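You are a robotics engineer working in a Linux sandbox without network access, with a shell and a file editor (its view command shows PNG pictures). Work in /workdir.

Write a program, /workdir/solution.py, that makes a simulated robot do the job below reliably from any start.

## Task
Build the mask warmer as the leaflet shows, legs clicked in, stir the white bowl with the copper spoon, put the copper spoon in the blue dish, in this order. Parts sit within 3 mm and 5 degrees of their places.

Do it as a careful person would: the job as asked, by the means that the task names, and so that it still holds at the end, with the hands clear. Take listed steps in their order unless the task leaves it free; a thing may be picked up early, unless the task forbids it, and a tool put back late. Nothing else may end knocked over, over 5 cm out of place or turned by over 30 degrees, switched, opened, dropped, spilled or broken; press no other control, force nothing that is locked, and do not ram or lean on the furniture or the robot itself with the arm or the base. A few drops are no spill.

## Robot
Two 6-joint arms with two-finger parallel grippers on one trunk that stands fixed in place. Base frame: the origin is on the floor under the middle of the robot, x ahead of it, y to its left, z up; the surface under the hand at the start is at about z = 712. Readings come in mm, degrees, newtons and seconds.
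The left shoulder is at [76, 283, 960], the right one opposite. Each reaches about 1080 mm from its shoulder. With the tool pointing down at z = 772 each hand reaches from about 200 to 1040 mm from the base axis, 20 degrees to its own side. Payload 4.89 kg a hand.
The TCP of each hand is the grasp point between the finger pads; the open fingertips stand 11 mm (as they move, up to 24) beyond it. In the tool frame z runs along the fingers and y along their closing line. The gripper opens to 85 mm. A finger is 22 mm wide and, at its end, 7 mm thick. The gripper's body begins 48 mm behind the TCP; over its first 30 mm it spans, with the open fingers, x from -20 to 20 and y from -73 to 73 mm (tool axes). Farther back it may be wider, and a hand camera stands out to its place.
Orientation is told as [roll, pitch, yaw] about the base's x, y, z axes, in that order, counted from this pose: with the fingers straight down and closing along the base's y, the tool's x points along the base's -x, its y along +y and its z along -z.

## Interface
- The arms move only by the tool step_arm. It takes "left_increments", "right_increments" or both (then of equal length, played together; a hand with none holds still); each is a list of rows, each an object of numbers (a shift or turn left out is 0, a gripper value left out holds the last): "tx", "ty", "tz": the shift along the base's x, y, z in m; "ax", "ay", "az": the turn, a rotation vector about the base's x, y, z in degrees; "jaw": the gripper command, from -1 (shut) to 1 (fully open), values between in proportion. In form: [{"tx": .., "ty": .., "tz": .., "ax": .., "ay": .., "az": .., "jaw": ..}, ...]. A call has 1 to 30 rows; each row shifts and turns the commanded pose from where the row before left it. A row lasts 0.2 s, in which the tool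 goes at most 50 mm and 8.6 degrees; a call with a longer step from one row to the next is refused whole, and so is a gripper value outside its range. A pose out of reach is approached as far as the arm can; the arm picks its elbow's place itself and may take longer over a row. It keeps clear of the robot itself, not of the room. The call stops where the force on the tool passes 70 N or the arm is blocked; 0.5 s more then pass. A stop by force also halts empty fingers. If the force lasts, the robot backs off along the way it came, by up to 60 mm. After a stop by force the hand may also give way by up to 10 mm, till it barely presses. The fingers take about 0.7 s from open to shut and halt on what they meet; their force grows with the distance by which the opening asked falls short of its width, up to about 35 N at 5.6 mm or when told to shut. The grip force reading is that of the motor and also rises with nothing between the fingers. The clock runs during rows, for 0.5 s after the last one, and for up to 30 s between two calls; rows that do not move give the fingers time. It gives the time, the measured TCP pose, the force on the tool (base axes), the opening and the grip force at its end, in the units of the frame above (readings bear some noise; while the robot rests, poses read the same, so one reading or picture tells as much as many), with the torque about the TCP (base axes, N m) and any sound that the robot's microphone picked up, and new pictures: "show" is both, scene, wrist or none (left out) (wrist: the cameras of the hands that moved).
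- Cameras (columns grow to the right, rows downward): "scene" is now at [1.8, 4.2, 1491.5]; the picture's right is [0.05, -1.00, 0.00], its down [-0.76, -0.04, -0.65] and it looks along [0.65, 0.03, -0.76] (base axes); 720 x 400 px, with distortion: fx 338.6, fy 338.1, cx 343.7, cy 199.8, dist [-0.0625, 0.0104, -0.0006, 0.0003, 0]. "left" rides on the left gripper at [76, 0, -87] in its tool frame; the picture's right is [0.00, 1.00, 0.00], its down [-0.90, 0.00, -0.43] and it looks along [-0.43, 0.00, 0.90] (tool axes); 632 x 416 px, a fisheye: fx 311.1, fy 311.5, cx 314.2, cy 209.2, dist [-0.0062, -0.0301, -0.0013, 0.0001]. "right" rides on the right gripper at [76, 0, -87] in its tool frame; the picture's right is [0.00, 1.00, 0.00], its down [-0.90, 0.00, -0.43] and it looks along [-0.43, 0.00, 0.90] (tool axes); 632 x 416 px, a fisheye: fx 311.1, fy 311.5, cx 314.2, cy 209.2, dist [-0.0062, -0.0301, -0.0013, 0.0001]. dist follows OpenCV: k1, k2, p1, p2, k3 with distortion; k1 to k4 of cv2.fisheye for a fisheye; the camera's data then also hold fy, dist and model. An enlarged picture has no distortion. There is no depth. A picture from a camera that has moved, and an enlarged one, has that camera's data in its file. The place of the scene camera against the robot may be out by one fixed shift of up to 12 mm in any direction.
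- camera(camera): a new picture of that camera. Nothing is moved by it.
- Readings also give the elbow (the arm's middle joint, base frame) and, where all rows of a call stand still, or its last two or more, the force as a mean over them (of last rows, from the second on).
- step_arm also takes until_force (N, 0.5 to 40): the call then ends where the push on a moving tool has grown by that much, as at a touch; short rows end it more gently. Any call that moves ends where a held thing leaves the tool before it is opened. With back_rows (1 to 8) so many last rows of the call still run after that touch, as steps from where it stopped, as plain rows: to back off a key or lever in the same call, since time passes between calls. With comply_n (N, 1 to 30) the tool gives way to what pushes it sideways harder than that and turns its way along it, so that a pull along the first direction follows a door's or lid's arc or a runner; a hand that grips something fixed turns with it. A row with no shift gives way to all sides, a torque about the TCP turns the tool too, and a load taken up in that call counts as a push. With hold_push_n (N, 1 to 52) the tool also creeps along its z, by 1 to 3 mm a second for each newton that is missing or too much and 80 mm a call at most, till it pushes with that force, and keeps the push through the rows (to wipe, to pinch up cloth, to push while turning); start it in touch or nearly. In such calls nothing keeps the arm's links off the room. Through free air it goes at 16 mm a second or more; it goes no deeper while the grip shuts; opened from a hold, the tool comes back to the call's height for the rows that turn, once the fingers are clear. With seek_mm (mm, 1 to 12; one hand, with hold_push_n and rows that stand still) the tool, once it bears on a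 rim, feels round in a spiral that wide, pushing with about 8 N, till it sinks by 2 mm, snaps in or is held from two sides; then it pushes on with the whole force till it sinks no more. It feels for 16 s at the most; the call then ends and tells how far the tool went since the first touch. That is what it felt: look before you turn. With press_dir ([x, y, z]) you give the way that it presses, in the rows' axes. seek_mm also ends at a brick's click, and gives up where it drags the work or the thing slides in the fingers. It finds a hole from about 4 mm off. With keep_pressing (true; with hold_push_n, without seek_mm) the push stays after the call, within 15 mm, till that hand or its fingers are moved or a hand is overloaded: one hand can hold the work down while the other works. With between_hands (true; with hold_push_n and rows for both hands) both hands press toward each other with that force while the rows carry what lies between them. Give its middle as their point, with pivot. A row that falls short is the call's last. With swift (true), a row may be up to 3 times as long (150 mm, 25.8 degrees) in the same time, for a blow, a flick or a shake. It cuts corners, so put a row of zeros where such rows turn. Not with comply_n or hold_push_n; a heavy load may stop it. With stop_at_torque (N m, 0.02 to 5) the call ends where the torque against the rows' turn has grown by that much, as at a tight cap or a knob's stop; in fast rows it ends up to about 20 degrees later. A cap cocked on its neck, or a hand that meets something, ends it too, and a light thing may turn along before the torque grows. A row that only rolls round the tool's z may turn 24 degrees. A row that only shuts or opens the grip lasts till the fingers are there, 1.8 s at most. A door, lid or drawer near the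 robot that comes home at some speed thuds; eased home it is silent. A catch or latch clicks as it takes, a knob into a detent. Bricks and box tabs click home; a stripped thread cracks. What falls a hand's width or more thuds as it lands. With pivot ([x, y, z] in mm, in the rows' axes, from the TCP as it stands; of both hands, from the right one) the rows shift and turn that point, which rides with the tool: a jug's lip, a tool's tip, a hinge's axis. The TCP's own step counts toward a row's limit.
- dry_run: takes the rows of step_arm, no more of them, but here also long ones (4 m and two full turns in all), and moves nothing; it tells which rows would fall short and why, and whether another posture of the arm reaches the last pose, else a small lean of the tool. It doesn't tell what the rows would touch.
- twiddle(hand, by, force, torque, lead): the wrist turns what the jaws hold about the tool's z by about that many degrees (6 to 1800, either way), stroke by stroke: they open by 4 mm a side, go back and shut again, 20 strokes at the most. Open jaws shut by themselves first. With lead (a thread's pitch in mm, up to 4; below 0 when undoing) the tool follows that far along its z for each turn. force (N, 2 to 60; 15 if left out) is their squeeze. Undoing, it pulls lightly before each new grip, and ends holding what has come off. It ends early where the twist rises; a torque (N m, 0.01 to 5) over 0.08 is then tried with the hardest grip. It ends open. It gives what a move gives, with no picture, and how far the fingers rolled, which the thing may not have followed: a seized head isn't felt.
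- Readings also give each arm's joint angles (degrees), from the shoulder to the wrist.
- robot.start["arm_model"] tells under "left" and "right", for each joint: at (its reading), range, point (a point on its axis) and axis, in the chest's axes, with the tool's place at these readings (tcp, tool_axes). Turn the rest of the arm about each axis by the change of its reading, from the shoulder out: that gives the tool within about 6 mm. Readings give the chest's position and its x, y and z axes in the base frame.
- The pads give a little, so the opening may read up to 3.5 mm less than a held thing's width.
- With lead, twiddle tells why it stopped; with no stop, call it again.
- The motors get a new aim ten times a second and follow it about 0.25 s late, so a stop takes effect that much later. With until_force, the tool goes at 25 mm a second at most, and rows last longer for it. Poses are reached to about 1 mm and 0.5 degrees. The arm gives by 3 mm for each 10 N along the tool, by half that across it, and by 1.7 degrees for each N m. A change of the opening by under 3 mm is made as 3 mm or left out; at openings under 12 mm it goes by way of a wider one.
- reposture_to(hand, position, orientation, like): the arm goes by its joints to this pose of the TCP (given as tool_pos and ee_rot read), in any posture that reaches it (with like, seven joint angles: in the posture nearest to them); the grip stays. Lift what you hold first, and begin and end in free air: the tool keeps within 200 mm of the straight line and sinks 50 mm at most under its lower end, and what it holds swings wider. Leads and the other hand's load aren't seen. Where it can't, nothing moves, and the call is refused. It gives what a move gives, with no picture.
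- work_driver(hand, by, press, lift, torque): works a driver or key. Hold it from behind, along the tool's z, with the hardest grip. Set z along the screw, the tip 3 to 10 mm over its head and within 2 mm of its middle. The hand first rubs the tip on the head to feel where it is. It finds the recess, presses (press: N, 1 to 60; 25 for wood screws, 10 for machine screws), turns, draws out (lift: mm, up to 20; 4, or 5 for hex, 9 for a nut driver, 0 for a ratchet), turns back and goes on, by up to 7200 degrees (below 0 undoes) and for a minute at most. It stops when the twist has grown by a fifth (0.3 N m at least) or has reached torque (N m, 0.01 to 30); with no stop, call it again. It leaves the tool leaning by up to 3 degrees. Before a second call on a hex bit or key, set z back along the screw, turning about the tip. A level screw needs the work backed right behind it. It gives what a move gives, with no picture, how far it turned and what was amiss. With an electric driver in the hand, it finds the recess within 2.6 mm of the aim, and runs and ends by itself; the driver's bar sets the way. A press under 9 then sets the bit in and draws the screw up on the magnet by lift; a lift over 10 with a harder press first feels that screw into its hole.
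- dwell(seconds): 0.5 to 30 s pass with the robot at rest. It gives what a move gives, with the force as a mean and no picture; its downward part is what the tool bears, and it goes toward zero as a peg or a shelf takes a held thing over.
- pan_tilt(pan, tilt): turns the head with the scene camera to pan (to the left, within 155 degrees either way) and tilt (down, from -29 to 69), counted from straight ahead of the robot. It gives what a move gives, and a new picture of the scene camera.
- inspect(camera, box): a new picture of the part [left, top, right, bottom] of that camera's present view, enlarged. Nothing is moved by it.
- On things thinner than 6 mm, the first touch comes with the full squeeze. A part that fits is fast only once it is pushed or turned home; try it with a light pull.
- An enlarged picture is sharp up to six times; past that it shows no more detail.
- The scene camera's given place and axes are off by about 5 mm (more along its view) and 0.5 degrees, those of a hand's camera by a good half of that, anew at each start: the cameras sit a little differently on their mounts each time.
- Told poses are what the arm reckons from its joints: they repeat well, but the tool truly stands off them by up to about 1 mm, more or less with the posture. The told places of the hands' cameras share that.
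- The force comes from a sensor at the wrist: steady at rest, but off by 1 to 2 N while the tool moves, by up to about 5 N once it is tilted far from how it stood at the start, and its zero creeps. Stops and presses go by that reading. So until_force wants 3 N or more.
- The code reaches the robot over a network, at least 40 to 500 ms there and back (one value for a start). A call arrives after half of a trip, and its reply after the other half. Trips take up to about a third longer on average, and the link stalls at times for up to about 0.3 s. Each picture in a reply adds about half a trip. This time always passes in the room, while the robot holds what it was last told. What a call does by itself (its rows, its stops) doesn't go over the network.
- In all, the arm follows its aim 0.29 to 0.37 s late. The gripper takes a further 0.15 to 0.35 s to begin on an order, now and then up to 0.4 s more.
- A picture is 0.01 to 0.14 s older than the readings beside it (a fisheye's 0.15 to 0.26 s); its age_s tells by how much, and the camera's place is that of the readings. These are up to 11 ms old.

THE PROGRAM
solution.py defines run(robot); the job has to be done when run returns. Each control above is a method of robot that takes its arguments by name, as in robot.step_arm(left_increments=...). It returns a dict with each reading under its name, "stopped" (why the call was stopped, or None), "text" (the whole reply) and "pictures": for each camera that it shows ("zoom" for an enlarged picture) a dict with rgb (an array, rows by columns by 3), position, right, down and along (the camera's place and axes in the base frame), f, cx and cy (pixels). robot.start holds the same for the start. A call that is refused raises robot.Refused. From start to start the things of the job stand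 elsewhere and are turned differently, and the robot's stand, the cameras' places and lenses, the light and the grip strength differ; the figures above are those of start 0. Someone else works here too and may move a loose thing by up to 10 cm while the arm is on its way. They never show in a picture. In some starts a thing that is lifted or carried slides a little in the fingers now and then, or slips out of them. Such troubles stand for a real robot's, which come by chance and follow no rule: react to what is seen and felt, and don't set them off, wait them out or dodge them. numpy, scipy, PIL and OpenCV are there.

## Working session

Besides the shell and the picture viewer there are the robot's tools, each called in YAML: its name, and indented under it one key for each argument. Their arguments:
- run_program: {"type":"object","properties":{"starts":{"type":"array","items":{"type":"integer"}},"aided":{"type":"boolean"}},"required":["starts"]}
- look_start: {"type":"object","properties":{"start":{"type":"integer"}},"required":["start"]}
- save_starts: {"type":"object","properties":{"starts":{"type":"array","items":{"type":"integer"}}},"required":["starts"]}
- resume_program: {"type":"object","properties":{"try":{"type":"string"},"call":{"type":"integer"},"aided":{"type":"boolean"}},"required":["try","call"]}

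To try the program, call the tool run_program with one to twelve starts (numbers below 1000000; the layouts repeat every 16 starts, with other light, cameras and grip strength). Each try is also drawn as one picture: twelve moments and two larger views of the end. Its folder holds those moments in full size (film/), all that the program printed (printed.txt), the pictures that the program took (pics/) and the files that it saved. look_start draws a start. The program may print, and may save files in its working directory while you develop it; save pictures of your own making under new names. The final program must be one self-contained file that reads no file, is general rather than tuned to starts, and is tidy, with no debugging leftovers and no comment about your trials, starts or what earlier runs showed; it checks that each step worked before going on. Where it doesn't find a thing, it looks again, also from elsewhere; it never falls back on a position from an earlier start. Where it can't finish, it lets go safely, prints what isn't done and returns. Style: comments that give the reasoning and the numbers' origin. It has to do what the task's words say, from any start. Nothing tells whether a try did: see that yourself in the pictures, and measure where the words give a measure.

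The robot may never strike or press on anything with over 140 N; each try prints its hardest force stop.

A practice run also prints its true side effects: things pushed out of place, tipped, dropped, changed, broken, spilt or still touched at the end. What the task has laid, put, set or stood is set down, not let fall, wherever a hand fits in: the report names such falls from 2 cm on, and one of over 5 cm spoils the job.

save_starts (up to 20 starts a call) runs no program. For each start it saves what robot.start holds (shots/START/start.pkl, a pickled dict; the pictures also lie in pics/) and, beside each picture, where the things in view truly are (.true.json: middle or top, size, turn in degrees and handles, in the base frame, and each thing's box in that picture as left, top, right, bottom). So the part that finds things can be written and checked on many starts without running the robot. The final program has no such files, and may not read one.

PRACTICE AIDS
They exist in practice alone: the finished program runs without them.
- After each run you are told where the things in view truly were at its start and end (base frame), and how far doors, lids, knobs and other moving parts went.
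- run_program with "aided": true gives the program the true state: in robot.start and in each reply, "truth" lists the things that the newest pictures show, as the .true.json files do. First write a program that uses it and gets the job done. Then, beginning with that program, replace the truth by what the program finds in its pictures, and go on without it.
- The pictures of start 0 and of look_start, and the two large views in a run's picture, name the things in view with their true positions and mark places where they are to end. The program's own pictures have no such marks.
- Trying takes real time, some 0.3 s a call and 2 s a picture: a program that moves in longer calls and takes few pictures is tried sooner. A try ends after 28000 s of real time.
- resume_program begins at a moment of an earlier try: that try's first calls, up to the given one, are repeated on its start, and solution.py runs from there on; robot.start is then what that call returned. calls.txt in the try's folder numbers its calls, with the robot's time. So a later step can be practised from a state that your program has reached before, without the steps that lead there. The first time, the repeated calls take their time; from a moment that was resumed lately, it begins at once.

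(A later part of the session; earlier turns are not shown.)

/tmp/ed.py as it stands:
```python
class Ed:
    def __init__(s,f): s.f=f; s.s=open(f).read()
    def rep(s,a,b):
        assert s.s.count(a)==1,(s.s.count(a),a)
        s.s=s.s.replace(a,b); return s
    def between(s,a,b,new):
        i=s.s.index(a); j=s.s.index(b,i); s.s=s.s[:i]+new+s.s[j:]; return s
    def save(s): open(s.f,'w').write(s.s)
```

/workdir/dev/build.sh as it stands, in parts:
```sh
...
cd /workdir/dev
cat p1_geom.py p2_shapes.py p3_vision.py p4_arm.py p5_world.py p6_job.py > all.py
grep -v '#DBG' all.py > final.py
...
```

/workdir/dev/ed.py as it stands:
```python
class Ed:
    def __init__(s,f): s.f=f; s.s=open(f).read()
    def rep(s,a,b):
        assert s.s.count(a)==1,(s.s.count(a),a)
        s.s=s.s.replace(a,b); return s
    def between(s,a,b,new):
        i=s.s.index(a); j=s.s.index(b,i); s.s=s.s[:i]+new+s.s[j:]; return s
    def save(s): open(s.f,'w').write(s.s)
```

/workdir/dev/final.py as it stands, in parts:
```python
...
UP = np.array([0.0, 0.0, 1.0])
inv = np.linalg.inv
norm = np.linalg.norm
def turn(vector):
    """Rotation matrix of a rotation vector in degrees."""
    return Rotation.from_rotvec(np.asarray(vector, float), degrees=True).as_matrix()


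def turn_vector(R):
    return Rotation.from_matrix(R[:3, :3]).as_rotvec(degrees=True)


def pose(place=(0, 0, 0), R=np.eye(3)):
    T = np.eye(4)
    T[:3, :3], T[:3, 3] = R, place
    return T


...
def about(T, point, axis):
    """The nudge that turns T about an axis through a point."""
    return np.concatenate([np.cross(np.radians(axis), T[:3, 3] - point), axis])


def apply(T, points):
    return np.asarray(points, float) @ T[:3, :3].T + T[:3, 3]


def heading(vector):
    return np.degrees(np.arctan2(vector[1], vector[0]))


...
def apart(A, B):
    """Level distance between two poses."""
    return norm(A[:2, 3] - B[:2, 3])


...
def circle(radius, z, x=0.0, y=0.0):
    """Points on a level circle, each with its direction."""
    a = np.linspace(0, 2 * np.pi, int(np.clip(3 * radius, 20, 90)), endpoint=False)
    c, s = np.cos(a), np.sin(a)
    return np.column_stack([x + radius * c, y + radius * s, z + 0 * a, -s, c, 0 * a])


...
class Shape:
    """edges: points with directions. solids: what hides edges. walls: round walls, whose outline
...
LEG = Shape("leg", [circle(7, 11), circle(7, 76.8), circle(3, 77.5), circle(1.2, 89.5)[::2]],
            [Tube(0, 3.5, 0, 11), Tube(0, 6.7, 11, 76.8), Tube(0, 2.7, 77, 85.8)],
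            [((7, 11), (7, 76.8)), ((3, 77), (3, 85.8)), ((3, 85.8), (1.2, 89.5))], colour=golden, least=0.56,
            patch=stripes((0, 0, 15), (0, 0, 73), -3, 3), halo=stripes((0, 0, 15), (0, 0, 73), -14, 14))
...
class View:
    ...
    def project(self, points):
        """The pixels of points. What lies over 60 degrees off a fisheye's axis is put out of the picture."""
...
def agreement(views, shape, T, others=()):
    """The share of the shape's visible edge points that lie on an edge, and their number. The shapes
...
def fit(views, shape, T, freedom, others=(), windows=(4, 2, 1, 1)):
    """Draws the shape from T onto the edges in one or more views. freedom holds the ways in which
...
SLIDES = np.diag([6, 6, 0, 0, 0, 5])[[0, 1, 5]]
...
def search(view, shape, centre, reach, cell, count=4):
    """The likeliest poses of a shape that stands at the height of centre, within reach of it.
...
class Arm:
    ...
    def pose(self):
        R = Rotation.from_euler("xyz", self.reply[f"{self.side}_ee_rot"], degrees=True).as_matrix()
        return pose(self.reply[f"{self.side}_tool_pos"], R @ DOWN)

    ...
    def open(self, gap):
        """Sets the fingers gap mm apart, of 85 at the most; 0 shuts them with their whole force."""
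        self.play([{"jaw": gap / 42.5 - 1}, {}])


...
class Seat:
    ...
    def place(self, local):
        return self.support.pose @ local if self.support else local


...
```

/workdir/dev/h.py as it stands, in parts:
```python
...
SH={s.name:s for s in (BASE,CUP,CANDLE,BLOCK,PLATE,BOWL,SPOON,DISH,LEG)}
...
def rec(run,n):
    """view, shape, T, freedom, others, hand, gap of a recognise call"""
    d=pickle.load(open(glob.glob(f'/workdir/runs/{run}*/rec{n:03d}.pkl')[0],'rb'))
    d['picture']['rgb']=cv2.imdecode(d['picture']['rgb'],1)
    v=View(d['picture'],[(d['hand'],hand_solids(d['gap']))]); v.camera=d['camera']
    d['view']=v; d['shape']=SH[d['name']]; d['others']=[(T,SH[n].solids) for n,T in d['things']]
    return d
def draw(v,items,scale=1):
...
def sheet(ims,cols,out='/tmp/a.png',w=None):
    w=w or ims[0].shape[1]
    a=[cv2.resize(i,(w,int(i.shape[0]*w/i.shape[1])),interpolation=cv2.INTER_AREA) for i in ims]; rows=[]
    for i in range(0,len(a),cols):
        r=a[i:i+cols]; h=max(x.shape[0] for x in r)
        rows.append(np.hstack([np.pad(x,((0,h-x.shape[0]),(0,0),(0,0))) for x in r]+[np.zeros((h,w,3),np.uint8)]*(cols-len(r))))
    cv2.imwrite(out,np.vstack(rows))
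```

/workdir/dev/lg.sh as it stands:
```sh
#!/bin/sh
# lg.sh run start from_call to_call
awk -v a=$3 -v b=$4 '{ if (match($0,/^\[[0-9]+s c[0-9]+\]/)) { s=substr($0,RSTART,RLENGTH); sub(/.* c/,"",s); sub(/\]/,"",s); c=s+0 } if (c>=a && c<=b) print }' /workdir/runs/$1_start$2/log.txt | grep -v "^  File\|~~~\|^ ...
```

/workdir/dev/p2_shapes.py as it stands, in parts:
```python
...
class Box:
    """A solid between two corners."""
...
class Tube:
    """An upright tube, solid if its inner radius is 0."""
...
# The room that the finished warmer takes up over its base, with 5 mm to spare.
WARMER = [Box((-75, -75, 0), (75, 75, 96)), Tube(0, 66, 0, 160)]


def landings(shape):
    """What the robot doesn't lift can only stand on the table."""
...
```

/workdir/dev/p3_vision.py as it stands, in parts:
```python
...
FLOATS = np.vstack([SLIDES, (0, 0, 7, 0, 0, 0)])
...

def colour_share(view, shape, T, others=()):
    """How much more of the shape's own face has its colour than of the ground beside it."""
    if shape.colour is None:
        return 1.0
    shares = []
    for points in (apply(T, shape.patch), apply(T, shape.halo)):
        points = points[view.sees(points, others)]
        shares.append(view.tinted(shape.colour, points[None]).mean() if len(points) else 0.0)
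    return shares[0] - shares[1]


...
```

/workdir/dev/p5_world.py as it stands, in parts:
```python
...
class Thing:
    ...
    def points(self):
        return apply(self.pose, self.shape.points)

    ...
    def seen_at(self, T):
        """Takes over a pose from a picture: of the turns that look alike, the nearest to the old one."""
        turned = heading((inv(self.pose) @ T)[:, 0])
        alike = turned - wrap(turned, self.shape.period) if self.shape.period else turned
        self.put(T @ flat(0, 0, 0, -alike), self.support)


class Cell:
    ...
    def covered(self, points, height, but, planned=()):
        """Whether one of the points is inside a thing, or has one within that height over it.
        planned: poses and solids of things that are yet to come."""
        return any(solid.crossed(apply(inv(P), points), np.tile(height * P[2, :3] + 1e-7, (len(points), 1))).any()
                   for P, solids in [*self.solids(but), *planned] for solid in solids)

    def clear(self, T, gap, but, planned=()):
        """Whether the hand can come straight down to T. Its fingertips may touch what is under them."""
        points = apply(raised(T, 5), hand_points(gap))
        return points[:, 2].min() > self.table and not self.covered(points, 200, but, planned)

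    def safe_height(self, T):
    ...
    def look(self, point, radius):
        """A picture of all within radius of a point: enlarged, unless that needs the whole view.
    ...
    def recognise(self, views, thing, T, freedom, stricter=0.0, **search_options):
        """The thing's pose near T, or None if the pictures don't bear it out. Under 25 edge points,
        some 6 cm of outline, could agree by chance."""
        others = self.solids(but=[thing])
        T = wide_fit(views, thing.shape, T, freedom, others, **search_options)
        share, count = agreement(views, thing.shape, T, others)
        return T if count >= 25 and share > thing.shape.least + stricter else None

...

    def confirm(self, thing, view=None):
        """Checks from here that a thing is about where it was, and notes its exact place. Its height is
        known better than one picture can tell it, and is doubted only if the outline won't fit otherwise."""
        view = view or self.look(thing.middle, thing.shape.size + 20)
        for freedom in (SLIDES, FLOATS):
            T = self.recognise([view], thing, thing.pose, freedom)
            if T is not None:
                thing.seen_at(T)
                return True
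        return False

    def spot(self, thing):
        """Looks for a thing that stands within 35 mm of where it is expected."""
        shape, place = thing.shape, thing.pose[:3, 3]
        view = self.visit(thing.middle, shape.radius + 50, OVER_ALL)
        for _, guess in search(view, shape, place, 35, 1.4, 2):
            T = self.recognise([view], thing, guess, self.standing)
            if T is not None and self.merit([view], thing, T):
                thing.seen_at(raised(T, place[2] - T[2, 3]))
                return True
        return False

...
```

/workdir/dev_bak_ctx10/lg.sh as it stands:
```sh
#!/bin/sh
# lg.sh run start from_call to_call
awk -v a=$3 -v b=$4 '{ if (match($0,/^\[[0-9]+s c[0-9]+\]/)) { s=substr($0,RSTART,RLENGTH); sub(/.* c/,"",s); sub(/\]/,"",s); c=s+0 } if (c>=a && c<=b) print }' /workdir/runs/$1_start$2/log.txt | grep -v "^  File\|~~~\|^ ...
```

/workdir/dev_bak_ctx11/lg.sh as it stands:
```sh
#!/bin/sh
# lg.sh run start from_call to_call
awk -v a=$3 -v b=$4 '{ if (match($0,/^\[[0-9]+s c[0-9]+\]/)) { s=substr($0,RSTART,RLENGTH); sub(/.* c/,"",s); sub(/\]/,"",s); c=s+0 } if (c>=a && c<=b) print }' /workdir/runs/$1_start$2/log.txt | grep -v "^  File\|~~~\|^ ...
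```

View /tmp/a.png

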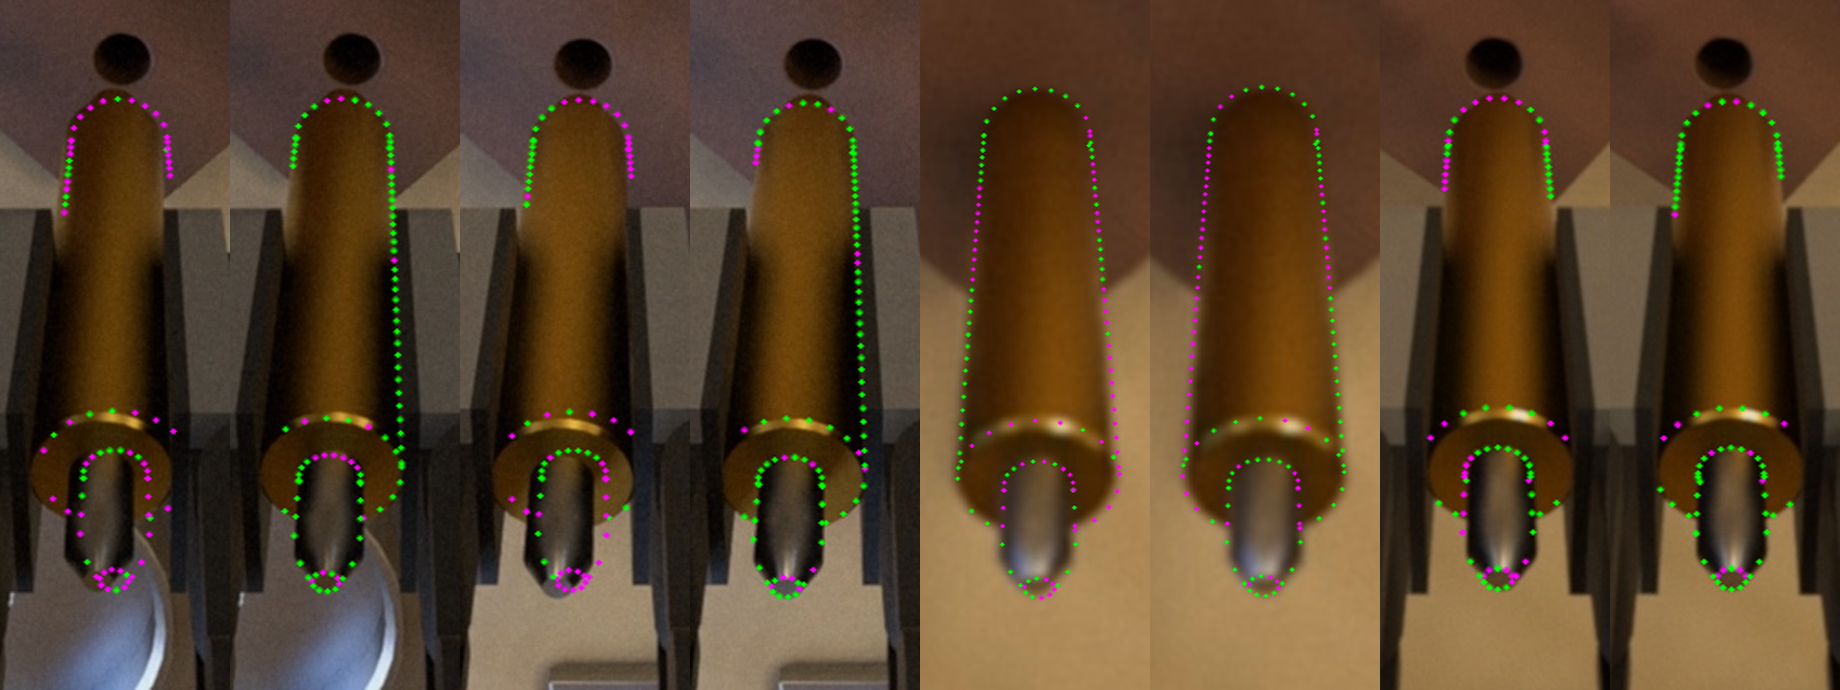

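```bash
cd /workdir/dev; cat > t29.py <<'E'
import glob,re,numpy as np
rows=[]
for f in sorted(glob.glob('/workdir/runs/05[3-9]_start*/log.txt')):
    L=open(f).read().split('\n'); name=f.split('/')[-2]
    table=None; i=0
    for i,l in enumerate(L):
        m=re.search(r'feel_table ([\d.]+)',l)
        if m: table=float(m[1])
        if 'pick (\'leg\'' in l: dz=[]; rr=[]; upright='t0.0' in l
        m=re.search(r'in hand leg \[([^\]]*)\] \[([^\]]*)\]',l)
        if m: dz.append(np.array(m[1].split(),float)); rr.append(np.array(m[2].split(),float)); last='leg'
        elif 'in hand' in l: last='other'
        if 'line_up' in l and last=='leg':
            m=re.search(r"creep \((\w+).*'\(([-\d.]+),([-\d.]+),([-\d.]+)",L[i+1])
            if not m: continue
            h=float(m[4])-table-9.5
            seq=[];j=i+2
            while j<len(L) and not re.search('spot|TROUBLE|confirm|bring',L[j]):
                m2=re.search(r'\[([-\d.]+), ([-\d.]+), ([-\d.]+)\] w ([\d.]+) g ([\d.]+) F \[([-\d.]+), ([-\d.]+), ([-\d.]+)\] (.*)',L[j])
                if m2: seq.append((float(m2[3]),float(m2[5]),float(m2[8]),'snap' in m2[9],re.findall(r'first touch: (\[.*?\])',m2[9])))
                j+=1
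            rows.append((name,upright,h,np.sum(dz,0)[2],np.sum(rr,0)[1],seq,'TROUBLE' in L[j]))
print(len(rows))
h=np.array([r[2]-r[3] for r in rows]); dz=np.array([r[3] for r in rows]); 
print('touch height hist',np.histogram(h,[-5,-1,1,2,4,6,8,9,10,11,12,20]))
print('dz hist',np.histogram(dz,[-30,-6,-4,-3,-2,-1,0,1,2,3,10]))
print('pitch',np.histogram([r[4] for r in rows],[-30,-3,-2,-1,-.5,0,.5,1,2,3,30]))
print('pushes',np.bincount([len(r[5]) for r in rows]))
print('grip',np.percentile([r[5][0][1] for r in rows],[0,10,25,50,75,100]))
for r in rows:
    if any(s[4] for s in r[5]) or r[6] or len(r[5])>2: print(r[0],r[1],'h %.1f dz %.1f pitch %.1f g %.0f'%(r[2],r[3],r[4],r[5][0][1]),[(s[0],s[2],'S' if s[3] else '',*s[4]) for s in r[5]],'TROUBLE'*r[6])
E
python t29.py
```

```text
335
touch height hist (array([  0, 188,  28,   5,   2,   0,  57,  41,  10,   1,   2]), array([-5, -1,  1,  2,  4,  6,  8,  9, 10, 11, 12, 20]))
dz hist (array([  0,   0,   2,  13,  26, 127, 159,   7,   0,   1]), array([-30,  -6,  -4,  -3,  -2,  -1,   0,   1,   2,   3,  10]))
pitch (array([  3,   0,   1,   5,  97, 150,  48,  21,   8,   2]), array([-30. ,  -3. ,  -2. ,  -1. ,  -0.5,   0. ,   0.5,   1. ,   2. ,
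         3. ,  30. ]))
pushes [  0  19 311   3   2]
grip [19.4  21.8  25.25 33.5  39.75 45.1 ]
053_start81 True h 8.9 dz -1.5 pitch 0.6 g 37 [(799.2, 11.8, ''), (788.1, 1.6, 'S', '[1.6, 0.2, -11.1]')] 
053_start83 True h 10.4 dz -0.3 pitch 0.2 g 35 [(799.3, 10.7, ''), (787.4, 1.0, 'S', '[2.0, -0.5, -11.7]')] 
053_start88 True h 7.4 dz -1.6 pitch 1.9 g 28 [(797.1, 10.6, ''), (787.4, 8.2, '', '[0.4, 2.0, -1.4]'), (779.2, 23.7, 'S')] 
054_start93 True h 13.8 dz -1.3 pitch -0.8 g 21 [(804.1, 10.2, ''), (802.0, 6.7, '', '[0.6, -0.2, -2.1]')] TROUBLE
054_start98 True h 14.2 dz -2.6 pitch -13.7 g 24 [(804.9, 11.4, ''), (758.5, 2.4, '', '[1.1, -3.3, -46.2]'), (758.4, 28.3, ''), (758.4, 40.3, '')] TROUBLE
054_start98 True h -2.8 dz -3.0 pitch -14.1 g 24 [(760.6, 0.4, ''), (758.1, 29.8, ''), (758.0, 40.5, '')] TROUBLE
055_start81 True h 8.6 dz -2.3 pitch 1.9 g 38 [(801.3, 10.8, ''), (789.9, 1.6, 'S', '[2.8, -1.4, -11.1]')] 
058_start140 True h 10.1 dz -0.1 pitch 0.4 g 35 [(799.7, 11.0, ''), (785.0, -6.0, 'S', '[1.7, 1.6, -15.1]')] 
059_start141 True h 9.3 dz -1.4 pitch 2.5 g 36 [(799.6, 11.8, ''), (758.1, 2.7, 'S', '[2.7, -0.8, -41.2]')] 
059_start141 True h 9.6 dz -1.0 pitch 2.1 g 36 [(800.6, 10.8, ''), (799.5, 7.4, '', '[-0.1, -0.2, -1.1]')] TROUBLE
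059_start146 True h 7.5 dz -3.1 pitch 2.1 g 26 [(799.4, 12.2, ''), (797.2, 7.7, '', '[-0.2, 0.1, -2.0]'), (780.0, 15.5, ''), (772.0, 40.3, '')] TROUBLE
059_start146 True h -2.6 dz 5.4 pitch -9.1 g 26 [(771.3, 12.0, ''), (770.7, 29.3, ''), (769.6, 41.8, '')] TROUBLE
059_start152 True h 8.3 dz -1.5 pitch 1.4 g 41 [(798.2, 10.9, ''), (788.6, 1.5, 'S', '[1.1, 0.2, -9.7]')] 
```

```bash
cd /workdir/dev; cat > t30.py <<'E'
import glob,re,numpy as np
np.set_printoptions(suppress=True,precision=2,linewidth=200)
rows=[]
for f in sorted(glob.glob('/workdir/runs/05[3-9]_start*/log.txt')):
    L=open(f).read().split('\n'); name=f.split('/')[-2]
    for i,l in enumerate(L):
        m=re.search(r'feel_table ([\d.]+)',l)
        if m: table=float(m[1])
        if 'pick (\'leg\'' in l: dz=[]; rr=[]; upright='t0.0' in l; lean=eval(re.search(r'\[\[.*?\]',l)[0][1:])
        m=re.search(r'in hand leg \[([^\]]*)\] \[([^\]]*)\]',l)
        if m: dz.append(np.array(m[1].split(),float)); rr.append(np.array(m[2].split(),float)); last='leg'
        elif 'in hand' in l: last='other'
        if 'line_up' in l and last=='leg' and upright:
            lu=np.array(re.search(r'line_up \[(.*)\]',l)[1].split(),float)
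            m=re.search(r"creep \((\w+), array\(\[(.*?)\]\), \[(.*?)\].*'\(([-\d.]+),([-\d.]+),([-\d.]+)",L[i+1])
            if not m: continue
            h=float(m[6])-table-9.5-np.sum(dz,0)[2]
            F0=np.array(m[3].split(','),float); dd=np.array(m[2].split(','),float)
            m2=re.search(r'\[([-\d.]+), ([-\d.]+), ([-\d.]+)\] w ([\d.]+) g ([\d.]+) F \[(.*?)\]',L[i+2])
            F=np.array(m2[6].split(','),float)
            rows.append((h,np.sum(dz,0)[2],np.sum(rr,0)[1],*(F-F0)[:2],*(lu+dd)[:2],np.hypot(*lean[:2]),int(name.split('start')[1])))
R=np.array(rows); R=R[abs(R[:,2])<4]
hi=R[:,0]>6
print('hi',hi.sum(),R[hi].mean(0),R[hi].std(0)); print('lo',(~hi).sum(),R[~hi].mean(0),R[~hi].std(0))
for a,b in ((-4,-.5),(-.5,0),(0,.3),(.3,.6),(.6,1),(1,1.5),(1.5,4)):
    k=(R[:,2]>=a)&(R[:,2]<b); print('pitch',a,b,k.sum(),'hi share %.2f'%hi[k].mean(),'F',R[k,3:5].mean(0),'dz',R[k,1].mean().round(2))
for a,b in ((0,.05),(.05,.2),(.2,.4),(.4,1)):
    k=(R[:,7]>=a)&(R[:,7]<b); print('lean',a,b,k.sum(),'hi share %.2f'%hi[k].mean(),'F',R[k,3:5].mean(0),'dz',R[k,1].mean().round(2),'pitch',R[k,2].mean().round(2))
for c in (5,6):
  for a,b in ((-3,-.6),(-.6,-.2),(-.2,.2),(.2,.6),(.6,3)):
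    k=(R[:,c]>=a)&(R[:,c]<b); print('miss','xy'[c-5],a,b,k.sum(),'hi share %.2f'%hi[k].mean(),'F',R[k,3:5].mean(0))
E
python t30.py
```

```text
hi 109 [  9.17  -0.48   0.49  -0.25   0.87   0.24  -0.02   0.05 116.01] [ 0.85  0.92  0.71  0.97  1.2   0.36  0.36  0.09 23.24]
lo 221 [  0.86  -0.05   0.11  -1.41   0.94   0.44  -0.06   0.04 112.39] [ 0.51  0.62  0.42  0.77  0.43  0.3   0.27  0.08 20.9 ]
pitch -4 -0.5 6 hi share 0.33 F [-1.25  0.63] dz 0.27
pitch -0.5 0 97 hi share 0.16 F [-1.1   0.93] dz 0.16
pitch 0 0.3 112 hi share 0.30 F [-1.12  0.92] dz -0.06
pitch 0.3 0.6 55 hi share 0.35 F [-1.08  1.01] dz -0.24
pitch 0.6 1 31 hi share 0.55 F [-0.67  0.99] dz -0.65
pitch 1 1.5 16 hi share 0.69 F [-0.43  0.56] dz -1.11
pitch 1.5 4 13 hi share 0.77 F [-0.97  0.84] dz -1.89
lean 0 0.05 263 hi share 0.31 F [-1.01  0.92] dz -0.18 pitch 0.18
lean 0.05 0.2 57 hi share 0.44 F [-1.07  0.94] dz -0.31 pitch 0.46
lean 0.2 0.4 10 hi share 0.30 F [-1.33  0.84] dz 0.1 pitch 0.51
lean 0.4 1 0 hi share nan F [nan nan] dz nan pitch nan
miss x -3 -0.6 3 hi share 1.00 F [-1.37  0.7 ]
miss x -0.6 -0.2 10 hi share 0.70 F [-0.94  1.05]
miss x -0.2 0.2 73 hi share 0.48 F [-0.78  0.89]
miss x 0.2 0.6 147 hi share 0.28 F [-1.11  0.85]
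miss x 0.6 3 97 hi share 0.24 F [-1.09  1.03]
miss y -3 -0.6 6 hi share 0.50 F [-0.8   0.37]
miss y -0.6 -0.2 77 hi share 0.32 F [-1.14  1.  ]
miss y -0.2 0.2 181 hi share 0.31 F [-0.93  0.89]
miss y 0.2 0.6 58 hi share 0.34 F [-1.24  0.92]
miss y 0.6 3 8 hi share 0.62 F [-0.93  1.07]/workdir/dev/t30.py:28: RuntimeWarning: Mean of empty slice.
  k=(R[:,7]>=a)&(R[:,7]<b); print('lean',a,b,k.sum(),'hi share %.2f'%hi[k].mean(),'F',R[k,3:5].mean(0),'dz',R[k,1].mean().round(2),'pitch',R[k,2].mean().round(2))
numpy/_core/_methods.py:144: RuntimeWarning: invalid value encountered in scalar divide
  ret = ret.dtype.type(ret / rcount)
numpy/_core/_methods.py:136: RuntimeWarning: invalid value encountered in divide
  ret = um.true_divide(
```

```bash
cd /workdir/dev; cat > t31.py <<'E'
from h import *
import re
def firsts(pat='05[3-9]'):
    out=[]
    for f in sorted(glob.glob(f'/workdir/runs/{pat}_start*/log.txt')):
        L=open(f).read().split('\n'); name=f.split('/')[-2]; st=0
        for l in L:
            if "pick ('leg'" in l: st=1 if 't0.0' in l else 0; conf=[]
            m=re.search(r'#(\d+) confirm leg',l)
            if m and st: conf.append(int(m[1]))
            m=re.search(r'#(\d+) check_load leg ok',l)
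            if m and st==1: out.append([name+'/',conf[-1],int(m[1])]); st=2
            elif m and st==2: out[-1].append(int(m[1])); st=0
    return out
if __name__=='__main__':
    F=firsts(); print(len(F)); ims=[]
    for r in F[5::42]:
        for n in r[2:4]:
            d=rec(r[0][:-1]+'*'*0+'/../'+r[0][:-1],n) if 0 else rec(r[0][:-1],n); v=d['view']
            T=d['F']; s=4
            im=draw(v,[(d['shape'],T,d['others'])],s)
            c=(v.project(apply(T,(0,0,10)))*s).astype(int); h=170
            ims.append(np.uint8(255*(im[max(0,c[1]-h):c[1]+h,c[0]-h:c[0]+h]/255)**.6))
    sheet(ims[:16],6,w=300)
E
sed -i "s#glob.glob(f'/workdir/runs/{run}\*/rec{n:03d}.pkl')\[0\]#sorted(glob.glob(f'/workdir/runs/{run}*/rec{n:03d}.pkl'),key=len)[0]#" h.py; python t31.py
```

```text
335
```

View /tmp/a.png

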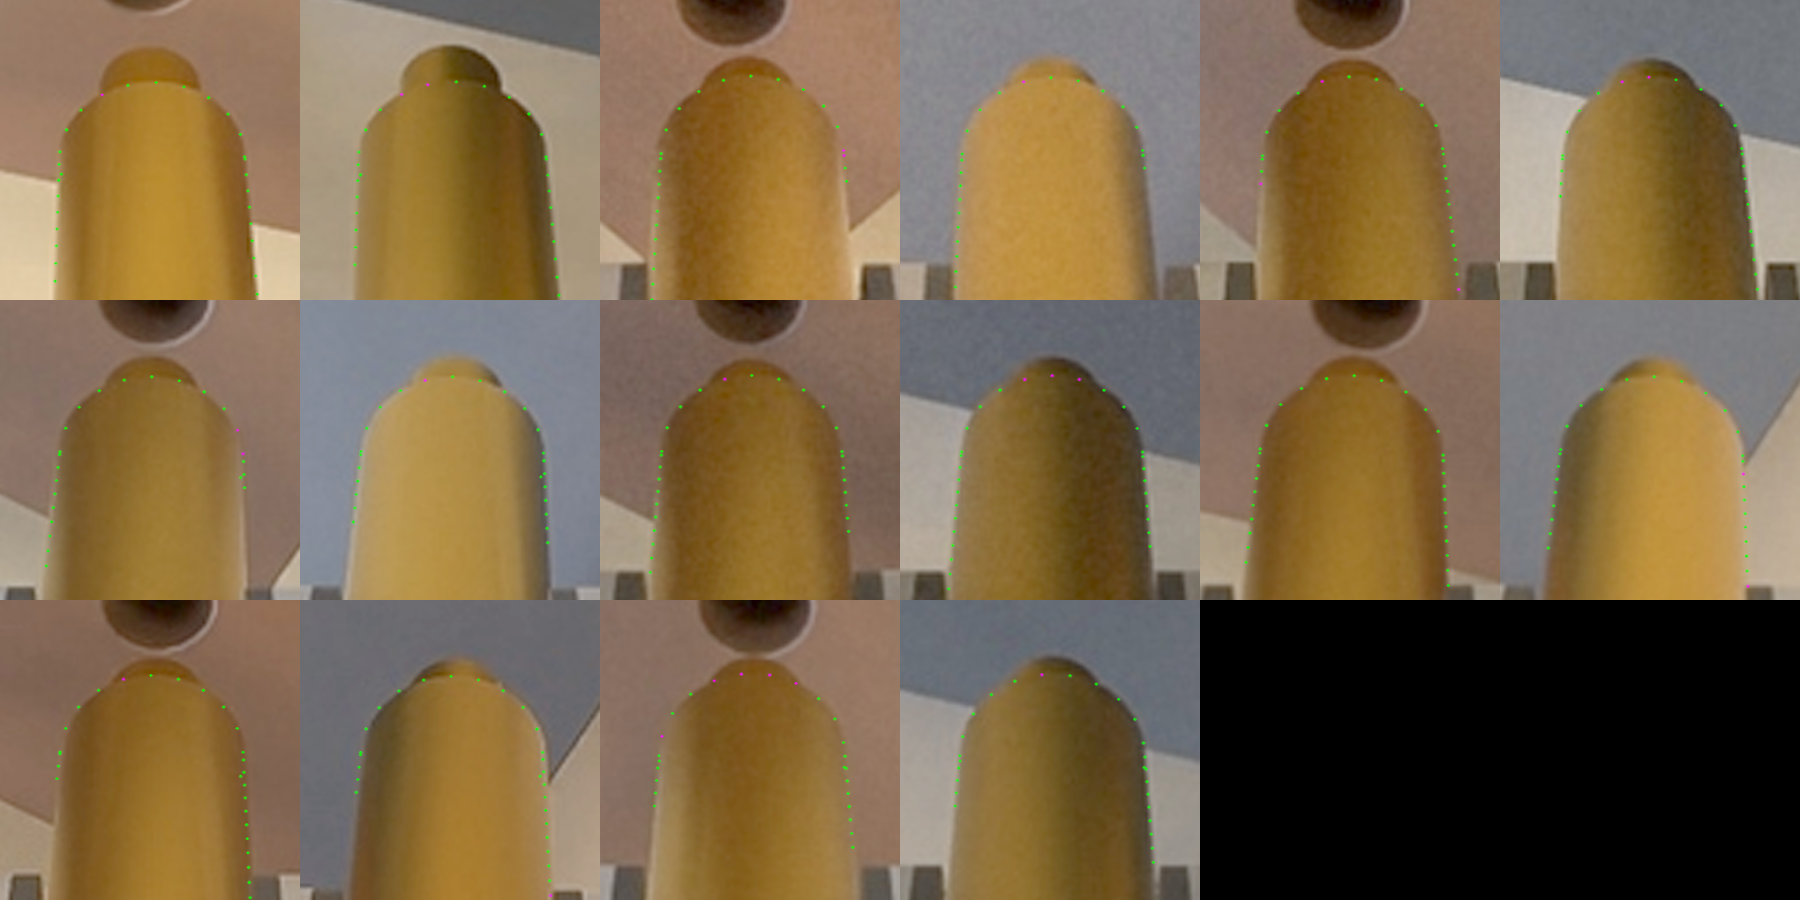

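```bash
cd /workdir/dev; cat > t32.py <<'E'
from t31 import *
from multiprocessing import Pool
def one(r):
    out=[]
    d=rec(r[0][:-1],r[2]); v=d['view']; T=d['T']; fr=d['freedom'].copy(); H=d['hand']
    def rep(F):
        a=agreement([v],LEG,F,d['others'])[0]
        return [a,*((F[:3,3]-T[:3,3])@H[:3,:3])[:2],(F-T)[2,3],(turn_vector(F@inv(T))@H[:3,:3])[1]]
    out+=rep(d['F'])
    for k in (0.3,0.15):
        f=fr.copy(); f[2]*=k; f[4]*=k
        out+=rep(fit([v],LEG,T,f,d['others']))
    return out
if __name__=='__main__':
    F=firsts()
    with Pool(2) as p: R=np.array(p.map(one,F))
    pickle.dump((F,R),open('/tmp/t32.pkl','wb'))
    for k in range(3): print(R[:,5*k:5*k+5].mean(0),R[:,5*k:5*k+5].std(0))
    gap=R[:,0]-R[:,10]
    print(np.histogram(gap,[-1,-.1,-.05,0,.05,.1,.15,.2,.3,1]))
    for i in np.argsort(-gap)[:14]: print(F[i],R[i])
E
python t32.py
```

```text
[ 0.84 -0.14  0.18 -0.22  0.14] [0.05 0.66 0.45 1.38 0.58]
[ 0.81 -0.11  0.17  0.03  0.04] [0.08 0.4  0.44 0.18 0.27]
[ 0.81 -0.14  0.17  0.02  0.03] [0.08 0.34 0.44 0.1  0.19]
(array([  0,   2,  89, 188,  22,  13,   8,   4,   9]), array([-1.  , -0.1 , -0.05,  0.  ,  0.05,  0.1 ,  0.15,  0.2 ,  0.3 ,  1.  ]))
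['057_start122/', 45, 46] [  0.79  -0.1    0.66 -13.1    0.3    0.27  -0.9    0.78  -0.05  -0.65   0.25  -1.06   0.79   0.22   0.15]
['058_start131/', 23, 24] [  0.9    6.17  -0.37 -15.6    0.82   0.46   0.8   -0.14  -0.25   0.41   0.45   0.66  -0.14  -0.19   0.2 ]
['058_start131/', 50, 51] [  0.78  -0.28  -0.13 -10.76  -0.14   0.28   0.22  -0.51  -0.33   0.1    0.33  -0.4   -0.47   0.01  -0.08]
['056_start115/', 44, 45, 47] [ 0.87 -1.8  -1.32 -1.4   0.3   0.46 -0.69 -1.2   0.02 -0.13  0.46 -0.51 -1.15 -0.04 -0.06]
['058_start133/', 52, 53, 55] [ 0.92 -0.99 -0.7  -1.72  0.55  0.49 -0.34 -0.77  0.02 -0.23  0.51 -0.33 -0.76 -0.03 -0.2 ]
['056_start116/', 30, 31, 33] [ 0.89 -0.35  0.37 -0.22  0.29  0.52 -0.25  0.6   0.11  0.01  0.51 -0.29  0.61  0.03  0.01]
['054_start94/', 30, 31, 33] [ 0.88  0.62  0.77 -1.39  2.54  0.55  0.58  0.99 -0.24  0.48  0.53  0.49  0.98 -0.11  0.25]
['059_start146/', 45, 46] [ 0.87 -1.83 -0.61 -3.61  2.15  0.54 -0.65 -0.91 -0.03 -0.26  0.53 -0.58 -0.92 -0.03 -0.17]
['058_start135/', 45, 46, 48] [ 0.89  0.97  1.37  0.42  0.61  0.58  0.57  1.47 -0.28  0.54  0.57  0.54  1.48 -0.11  0.17]
['056_start120/', 63, 64, 66] [ 0.89  0.32  0.91 -0.69  0.67  0.63  0.24  0.88 -0.2   0.23  0.61  0.31  0.84 -0.02  0.2 ]
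['056_start120/', 49, 50, 52] [ 0.87 -0.69  0.68 -1.39  1.02  0.6  -0.18  0.68  0.15  0.18  0.61 -0.24  0.68  0.08  0.16]
['053_start81/', 23, 24, 26] [ 0.85 -0.84 -0.25 -2.32  1.62  0.65 -0.41 -0.39 -0.4  -0.43  0.63 -0.2  -0.41 -0.24 -0.37]
['054_start91/', 36, 37, 39] [ 0.87  0.22  0.89 -0.67  0.39  0.67  0.18  0.66 -0.39  0.07  0.65  0.24  0.66 -0.23 -0.05]
['058_start133/', 31, 32, 34] [ 0.88 -1.24 -0.25 -1.41  0.54  0.67 -0.6  -0.28  0.02 -0.04  0.68 -0.6  -0.29  0.01 -0.02]
```

```bash
cd /workdir/dev; cat > t33.py <<'E'
from t31 import *
from multiprocessing import Pool
def one(r):
    if len(r)<4: return None
    name=r[0][:-1]
    L=open(f'/workdir/runs/{name}/log.txt').read().split('\n')
    table=float(re.search(r'feel_table ([\d.]+)','\n'.join(L))[1])
    i=[k for k,l in enumerate(L) if f'#{r[3]} check_load' in l][0]
    if 'line_up' not in L[i+2]: return None
    lu=np.array(re.search(r'line_up \[(.*)\]',L[i+2])[1].split(),float)
    m=re.search(r"creep \((\w+), array\(\[(.*?)\]\), \[(.*?)\].*'\(([-\d.]+),([-\d.]+),([-\d.]+)",L[i+3])
    if not m: return None
    miss=(lu+np.array(m[2].split(','),float))[:2]
    d1=rec(name,r[2]); d=rec(name,r[3]); v=d['view']; H=d['hand']
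    T0=H@inv(d1['hand'])@d1['T']; F=d['F']
    if abs(F-T0)[2,3]>5 or norm(turn_vector(F@inv(T0)))>5: return None
    hi=float(m[6])-table-9.5-(F-T0)[2,3]>6
    out=[hi,*miss,heading(-H[:,0])]
    cands=[T0,fit([v],LEG,T0,SLIDES[:2],d['others']),fit([v],LEG,T0,SLIDES[:2]/6,d['others'])]
    eye=v.camera[:3,3]; a=apply(F,(0,0,11)); b=apply(T0,(0,0,11)); p=eye+(a-eye)*(b[2]-eye[2])/(a[2]-eye[2])
    cands.append(pose(p-b)@T0)
    for T in cands: out+=list((T-F)[:2,3])
    return out
if __name__=='__main__':
    F=firsts()
    with Pool(2) as p: R=np.array([x for x in p.map(one,F) if x],float)
    pickle.dump(R,open('/tmp/t33.pkl','wb')); print(len(R))
    from scipy.optimize import minimize
    for k in range(-1,4):
        e=R[:,1:3]+(R[:,4+2*k:6+2*k] if k>=0 else 0)
        a=np.radians(R[:,3]); e=np.stack([e[:,0]*np.cos(a)+e[:,1]*np.sin(a),-e[:,0]*np.sin(a)+e[:,1]*np.cos(a)],1)
        def nll(x):
            z=(norm(e-x[:2],axis=1)-x[2])/abs(x[3]); return np.sum(np.logaddexp(0,np.where(R[:,0]>0,-z,z)))
        s=minimize(nll,[1,0,1,.3],method='Nelder-Mead'); print(k,e.mean(0),e.std(0),'best aim',s.x,'nll %.1f'%s.fun)
E
python t33.py
```

```text
329
-1 [0.36 0.11] [0.35 0.29] best aim [0.86 0.3  0.96 0.42] nll 191.6
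0 [ 0.11 -0.05] [0.65 0.47] best aim [1.27 1.36 2.36 0.5 ] nll 183.9
1 [0.47 0.1 ] [0.71 0.5 ] best aim [ 1.14 -0.23  1.94  1.21] nll 202.5
2 [0.45 0.1 ] [0.68 0.49] best aim [ 1.15 -0.23  1.96  1.25] nll 202.8
3 [0.29 0.11] [0.48 0.3 ] best aim [1.23 0.29 1.41 0.5 ] nll 183.9
```

```bash
cd /workdir/dev; python - <<'E'
s=open('t33.py').read()
s=s.replace("""    cands=[T0,fit([v],LEG,T0,SLIDES[:2],d['others']),fit([v],LEG,T0,SLIDES[:2]/6,d['others'])]
    eye=v.camera[:3,3]; a=apply(F,(0,0,11)); b=apply(T0,(0,0,11)); p=eye+(a-eye)*(b[2]-eye[2])/(a[2]-eye[2])
    cands.append(pose(p-b)@T0)
""","""    def ray(F,z):
        eye=v.camera[:3,3]; a=apply(F,(0,0,z)); b=apply(T0,(0,0,z)); p=eye+(a-eye)*(b[2]-eye[2])/(a[2]-eye[2])
        return pose(p-b)@T0
    G=fit([v],LEG2,F,d['freedom'],d['others'],(2,1,1))
    A=ray(F,11)
    cands=[A,ray(G,11),fit([v],FOOT,A,SLIDES[:2],d['others'],(1.5,1,1)),fit([v],FOOT2,A,SLIDES[:2],d['others'],(1.5,1,1))]
""").replace("def one(r):","""LEG2=Shape('leg',[LEG.edges,circle(4,0)],LEG.solids,LEG.walls)
FOOT=Shape('f',[circle(7,11),circle(4,0)],LEG.solids,[((7,11),(7,25))])
FOOT2=Shape('f',[circle(4,0),circle(4,0)],LEG.solids,[((7,11),(7,25))])
def one(r):""")
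open('t34.py','w').write(s)
E
python t34.py; ls ../runs/059_start146 | grep -v "^ov\|^rec"
```

```text
329
-1 [0.36 0.11] [0.35 0.29] best aim [0.86 0.3  0.96 0.42] nll 191.6
0 [0.29 0.11] [0.48 0.3 ] best aim [1.23 0.29 1.41 0.5 ] nll 183.9
1 [0.93 0.1 ] [0.51 0.31] best aim [1.76 0.37 1.45 0.62] nll 191.8
2 [0.9  0.11] [0.51 0.31] best aim [1.84 0.42 1.64 0.75] nll 196.1
3 [1.21 0.09] [0.46 0.32] best aim [1.86 0.33 1.14 0.42] nll 181.7
calls.txt
film
film.png
log.txt
pics
printed.txt
solution.py
```

```bash
cd /workdir/dev; cat > t35.py <<'E'
from h import *
import re
from multiprocessing import Pool
def finals(pat='05[5-9]'):
    out=[]
    for f in sorted(glob.glob(f'/workdir/runs/{pat}_start*/log.txt')):
        L=open(f).read().split('\n'); name=f.split('/')[-2]
        for i,l in enumerate(L):
            m=re.search(r'#(\d+) confirm (\w+)',l)
            if m and 'creep' in L[i-1]: out.append((name,int(m[1]),m[2],'TROUBLE' in L[i+1]+L[i+2]))
    return out
def one(r):
    d=rec(r[0],r[1]); v=d['view']; sh=d['shape']; H=d['hand']; out=[]
    for s in ((0,0,0),(10,0,0),(-10,0,0),(0,9,0),(25,0,0),(-25,0,0),(15,15,0)):
        T=pose(turn(heading(H[:,0])*UP)@s)@d['T']; F=fit([v],sh,T,SLIDES,d['others']); a,c=agreement([v],sh,F,d['others'])
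        out+=[a*(c>=25),apart(F,T)]
    return out
if __name__=='__main__':
    F=finals()
    with Pool(2) as p: R=np.array(p.map(one,F))
    for n in ('cup','candle','leg','plate','bowl','spoon'):
        k=np.array([f[2]==n for f in F]); lim=7 if n=='spoon' else 3
        print(n,k.sum(),'least',SH[n].least,'true',np.percentile(R[k,0],[0,2,5,25,50]),'shift',np.percentile(R[k,1],[50,95,100]))
        for j in range(1,7):
            a=np.where(R[k,2*j+1]<lim,R[k,2*j],0); print('   ',j,np.percentile(a,[75,95,100]),end='')
        print()
    for f,r in zip(F,R):
        if f[3] or r[0]<SH[f[2]].least or r[1]>2.5: print(f,r[:2])
E
python t35.py; ./lg.sh 059 141 296 330 170 | grep -v "line_up\|^Trouble\|borne_out\|in hand"
```

```text
cup 60 least 0.7 true [0.69 0.72 0.81 0.91 0.95] shift [0.24 0.5  0.63]
    1 [0.39 0.45 0.48]    2 [0.34 0.42 0.45]    3 [0.29 0.34 0.46]    4 [0.19 0.29 0.46]    5 [0.29 0.35 0.39]    6 [0.19 0.28 0.3 ]
candle 59 least 0.7 true [0.8  0.84 0.85 0.95 0.98] shift [0.24 0.52 0.58]
    1 [0.13 0.26 0.32]    2 [0.   0.19 0.32]    3 [0.11 0.16 0.2 ]    4 [0.08 0.18 0.26]    5 [0.13 0.17 0.26]    6 [0.06 0.13 0.24]
leg 250 least 0.56 true [0.41 0.49 0.56 0.69 0.75] shift [0.46 0.97 2.79]
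    1 [0.31 0.37 0.57]    2 [0.46 0.58 0.66]    3 [0.34 0.4  0.6 ]    4 [0.25 0.32 0.5 ]    5 [0.39 0.46 0.61]    6 [0.27 0.37 0.63]
plate 61 least 0.55 true [0.57 0.62 0.69 0.79 0.87] shift [0.25 0.53 1.51]
    1 [0.32 0.37 0.39]    2 [0.29 0.34 0.42]    3 [0.34 0.42 0.46]    4 [0.18 0.24 0.27]    5 [0.21 0.27 0.3 ]    6 [0.18 0.21 0.28]
bowl 113 least 0.55 true [0.52 0.61 0.7  0.86 0.9 ] shift [0.26 0.81 0.91]
    1 [0.36 0.41 0.45]    2 [0.31 0.35 0.37]    3 [0.37 0.46 0.51]    4 [0.19 0.23 0.26]    5 [0.23 0.28 0.33]    6 [0.19 0.24 0.3 ]
spoon 79 least 0.52 true [0.42 0.49 0.53 0.71 0.78] shift [0.51 1.82 3.37]
    1 [0.62 0.68 0.86]    2 [0.65 0.74 0.77]    3 [0.35 0.51 0.54]    4 [0.56 0.62 0.65]    5 [0.5  0.57 0.83]    6 [0.22 0.3  0.37]
('055_start106', 72, 'spoon', False) [0.78 2.67]
('055_start98', 88, 'spoon', False) [0.46 0.95]
('057_start124', 57, 'bowl', False) [0.52 0.14]
('057_start126', 84, 'spoon', True) [0.51 3.37]
('057_start126', 103, 'spoon', False) [0.42 0.46]
('058_start139', 22, 'cup', False) [0.69 0.24]
('059_start141', 95, 'bowl', True) [0.9  0.22]
('059_start141', 106, 'spoon', False) [0.51 1.11]
('059_start142', 146, 'leg', True) [0.45 0.49]
('059_start143', 30, 'leg', True) [0.5 0.7]
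('059_start143', 55, 'leg', True) [0.57 0.28]
('059_start143', 75, 'leg', True) [0.47 0.42]
('059_start143', 95, 'leg', True) [0.46 0.61]
('059_start143', 115, 'leg', True) [0.43 0.29]
('059_start143', 134, 'leg', True) [0.56 0.37]
('059_start143', 154, 'leg', True) [0.56 0.48]
('059_start143', 172, 'leg', False) [0.55 0.51]
('059_start144', 30, 'leg', False) [0.56 0.21]
('059_start144', 37, 'leg', False) [0.51 0.39]
('059_start146', 73, 'leg', True) [0.41 2.79]
('059_start146', 95, 'leg', True) [0.49 2.72]
[754s c297] creep (False, ([ 0.1, -0.1, 1. ]), [0.8, 0.5, 1.3], '(762.4,-89.8,900.1 y74.5 t82.2)')
[826s c310] #95 confirm bowl ok (766.0,-72.6,803.1 y-14.6 t0.0) d=[-0.2 0.1 0. ] r=[ 0. 0. -0.5] ag=0.90/183 col=0.90
 specks after 0.0 w 12.2 [0.7 0.5]
[826s c312] TROUBLE there is no room to put the spoon
[829s c313] [727.1, -130.9, 1007.6] w 12.2 g 35.4 F [0.8, -0.2, 0.7] []
[831s c314] TROUBLE there is no room to put the spoon
[832s c315] [727.1, -130.9, 1007.7] w 12.2 g 36.0 F [0.9, -0.2, 0.6] []
[834s c316] lay_down (525.3,-85.1,712.1 y-121.2 t0.0)
[848s c319] creep (True, ([ 0.4, -0.8, 23.4]), [1.7, 0.8, 1.5], '(525.8,-85.9,720.3 y-121.1 t0.2)')
[861s c324] #96 spot dish ok (493.6,-287.3,712.1 y128.1 t0.0) d=[-0.1 -0.1 0. ] r=[0. 0. 0.9] ag=0.86/182 col=1.00
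 ranked spoon 1 [(0.5, '(519.3,-81.2,732.1 y-120.2 t0.0)'), (0.48, '(524.8,-88.0,712.1 y-120.1 t0.0)'), (0.42, '(523.6,-87.4,712.5 y-121.1 t5.8)')]
 ranked spoon 1 [(0.71, '(524.6,-88.7,712.1 y-121.1 t0.0)'), (0.65, '(529.6,-78.6,732.1 y-120.9 t0.0)'), (0.62, '(524.8,-88.3,712.6 y-121.1 t1.1)')]
```

```bash
cd /workdir/dev; python - <<'E'
from ed import Ed
Ed('p2_shapes.py').rep('''WARMER = [Box((-75, -75, 0), (75, 75, 96)), Tube(0, 66, 0, 160)]
''','''WARMER = [Box((-75, -75, 0), (75, 75, 96)), Tube(0, 66, 0, 160)]
# A leg in the block tips at a touch, so the hand keeps 4 mm from it, right up to over its pin.
AROUND_LEG = [Tube(0, 11, 11, 98)]
''').save()
Ed('p3_vision.py').rep('''def colour_share(''','''def leans(T):
    """The freedom of a leg in a hole of the block, where it can lean by some 12 degrees."""
    return [*SLIDES[:2] / 10, *(about(T, apply(T, 5 * UP), 14 * axis) for axis in np.eye(3)[:2])]


def colour_share(''').save()
Ed('p5_world.py').rep('''        return points[:, 2].min() > self.table and not self.covered(points, 200, but, planned)
''','''        legs = [(t.pose, AROUND_LEG) for t in self.things if t.shape is LEG and t.support and t not in but]
        return points[:, 2].min() > self.table and not self.covered(points, 200, but, [*planned, *legs])
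''').between('''    def confirm(self, thing, view=None):''','''    def spot(''','''    def confirm(self, thing, view=None, rough=False):
        """Checks from here that a thing is about where it was, and notes its exact place. Its height and
        lean are known better than one picture can tell them, and are doubted only if the outline won't
        fit otherwise. A rough check doubts nothing, and only takes it that the thing hasn't gone."""
        view = view or self.look(thing.middle, thing.shape.size + 20)
        ways = [SLIDES, leans(thing.pose) if thing.shape is LEG and thing.support else FLOATS]
        for freedom in ways[:1] if rough else ways:
            T = self.recognise([view], thing, thing.pose, freedom, **(dict(stricter=-0.15, enough=0) if rough else {}))
            if T is not None:
                thing.seen_at(T)
                return True
        return False

''').save()
E
sed -n '/def between/,/return/p' ed.py; grep -n "def confirm" -A16 p5_world.py
```

```text
    def between(s,a,b,new):
        i=s.s.index(a); j=s.s.index(b,i); s.s=s.s[:i]+new+s.s[j:]; return s
198:    def confirm(self, thing, view=None, rough=False):
199-        """Checks from here that a thing is about where it was, and notes its exact place. Its height and
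200-        lean are known better than one picture can tell them, and are doubted only if the outline won't
201-        fit otherwise. A rough check doubts nothing, and only takes it that the thing hasn't gone."""
202-        view = view or self.look(thing.middle, thing.shape.size + 20)
203-        ways = [SLIDES, leans(thing.pose) if thing.shape is LEG and thing.support else FLOATS]
204-        for freedom in ways[:1] if rough else ways:
205-            T = self.recognise([view], thing, thing.pose, freedom, **(dict(stricter=-0.15, enough=0) if rough else {}))
206-            if T is not None:
207-                thing.seen_at(T)
208-                return True
209-        return False
210-
211-    def spot(self, thing):
212-        """Looks for a thing that stands within 35 mm of where it is expected."""
213-        shape, place = thing.shape, thing.pose[:3, 3]
214-        view = self.visit(thing.middle, shape.radius + 50, OVER_ALL)
```

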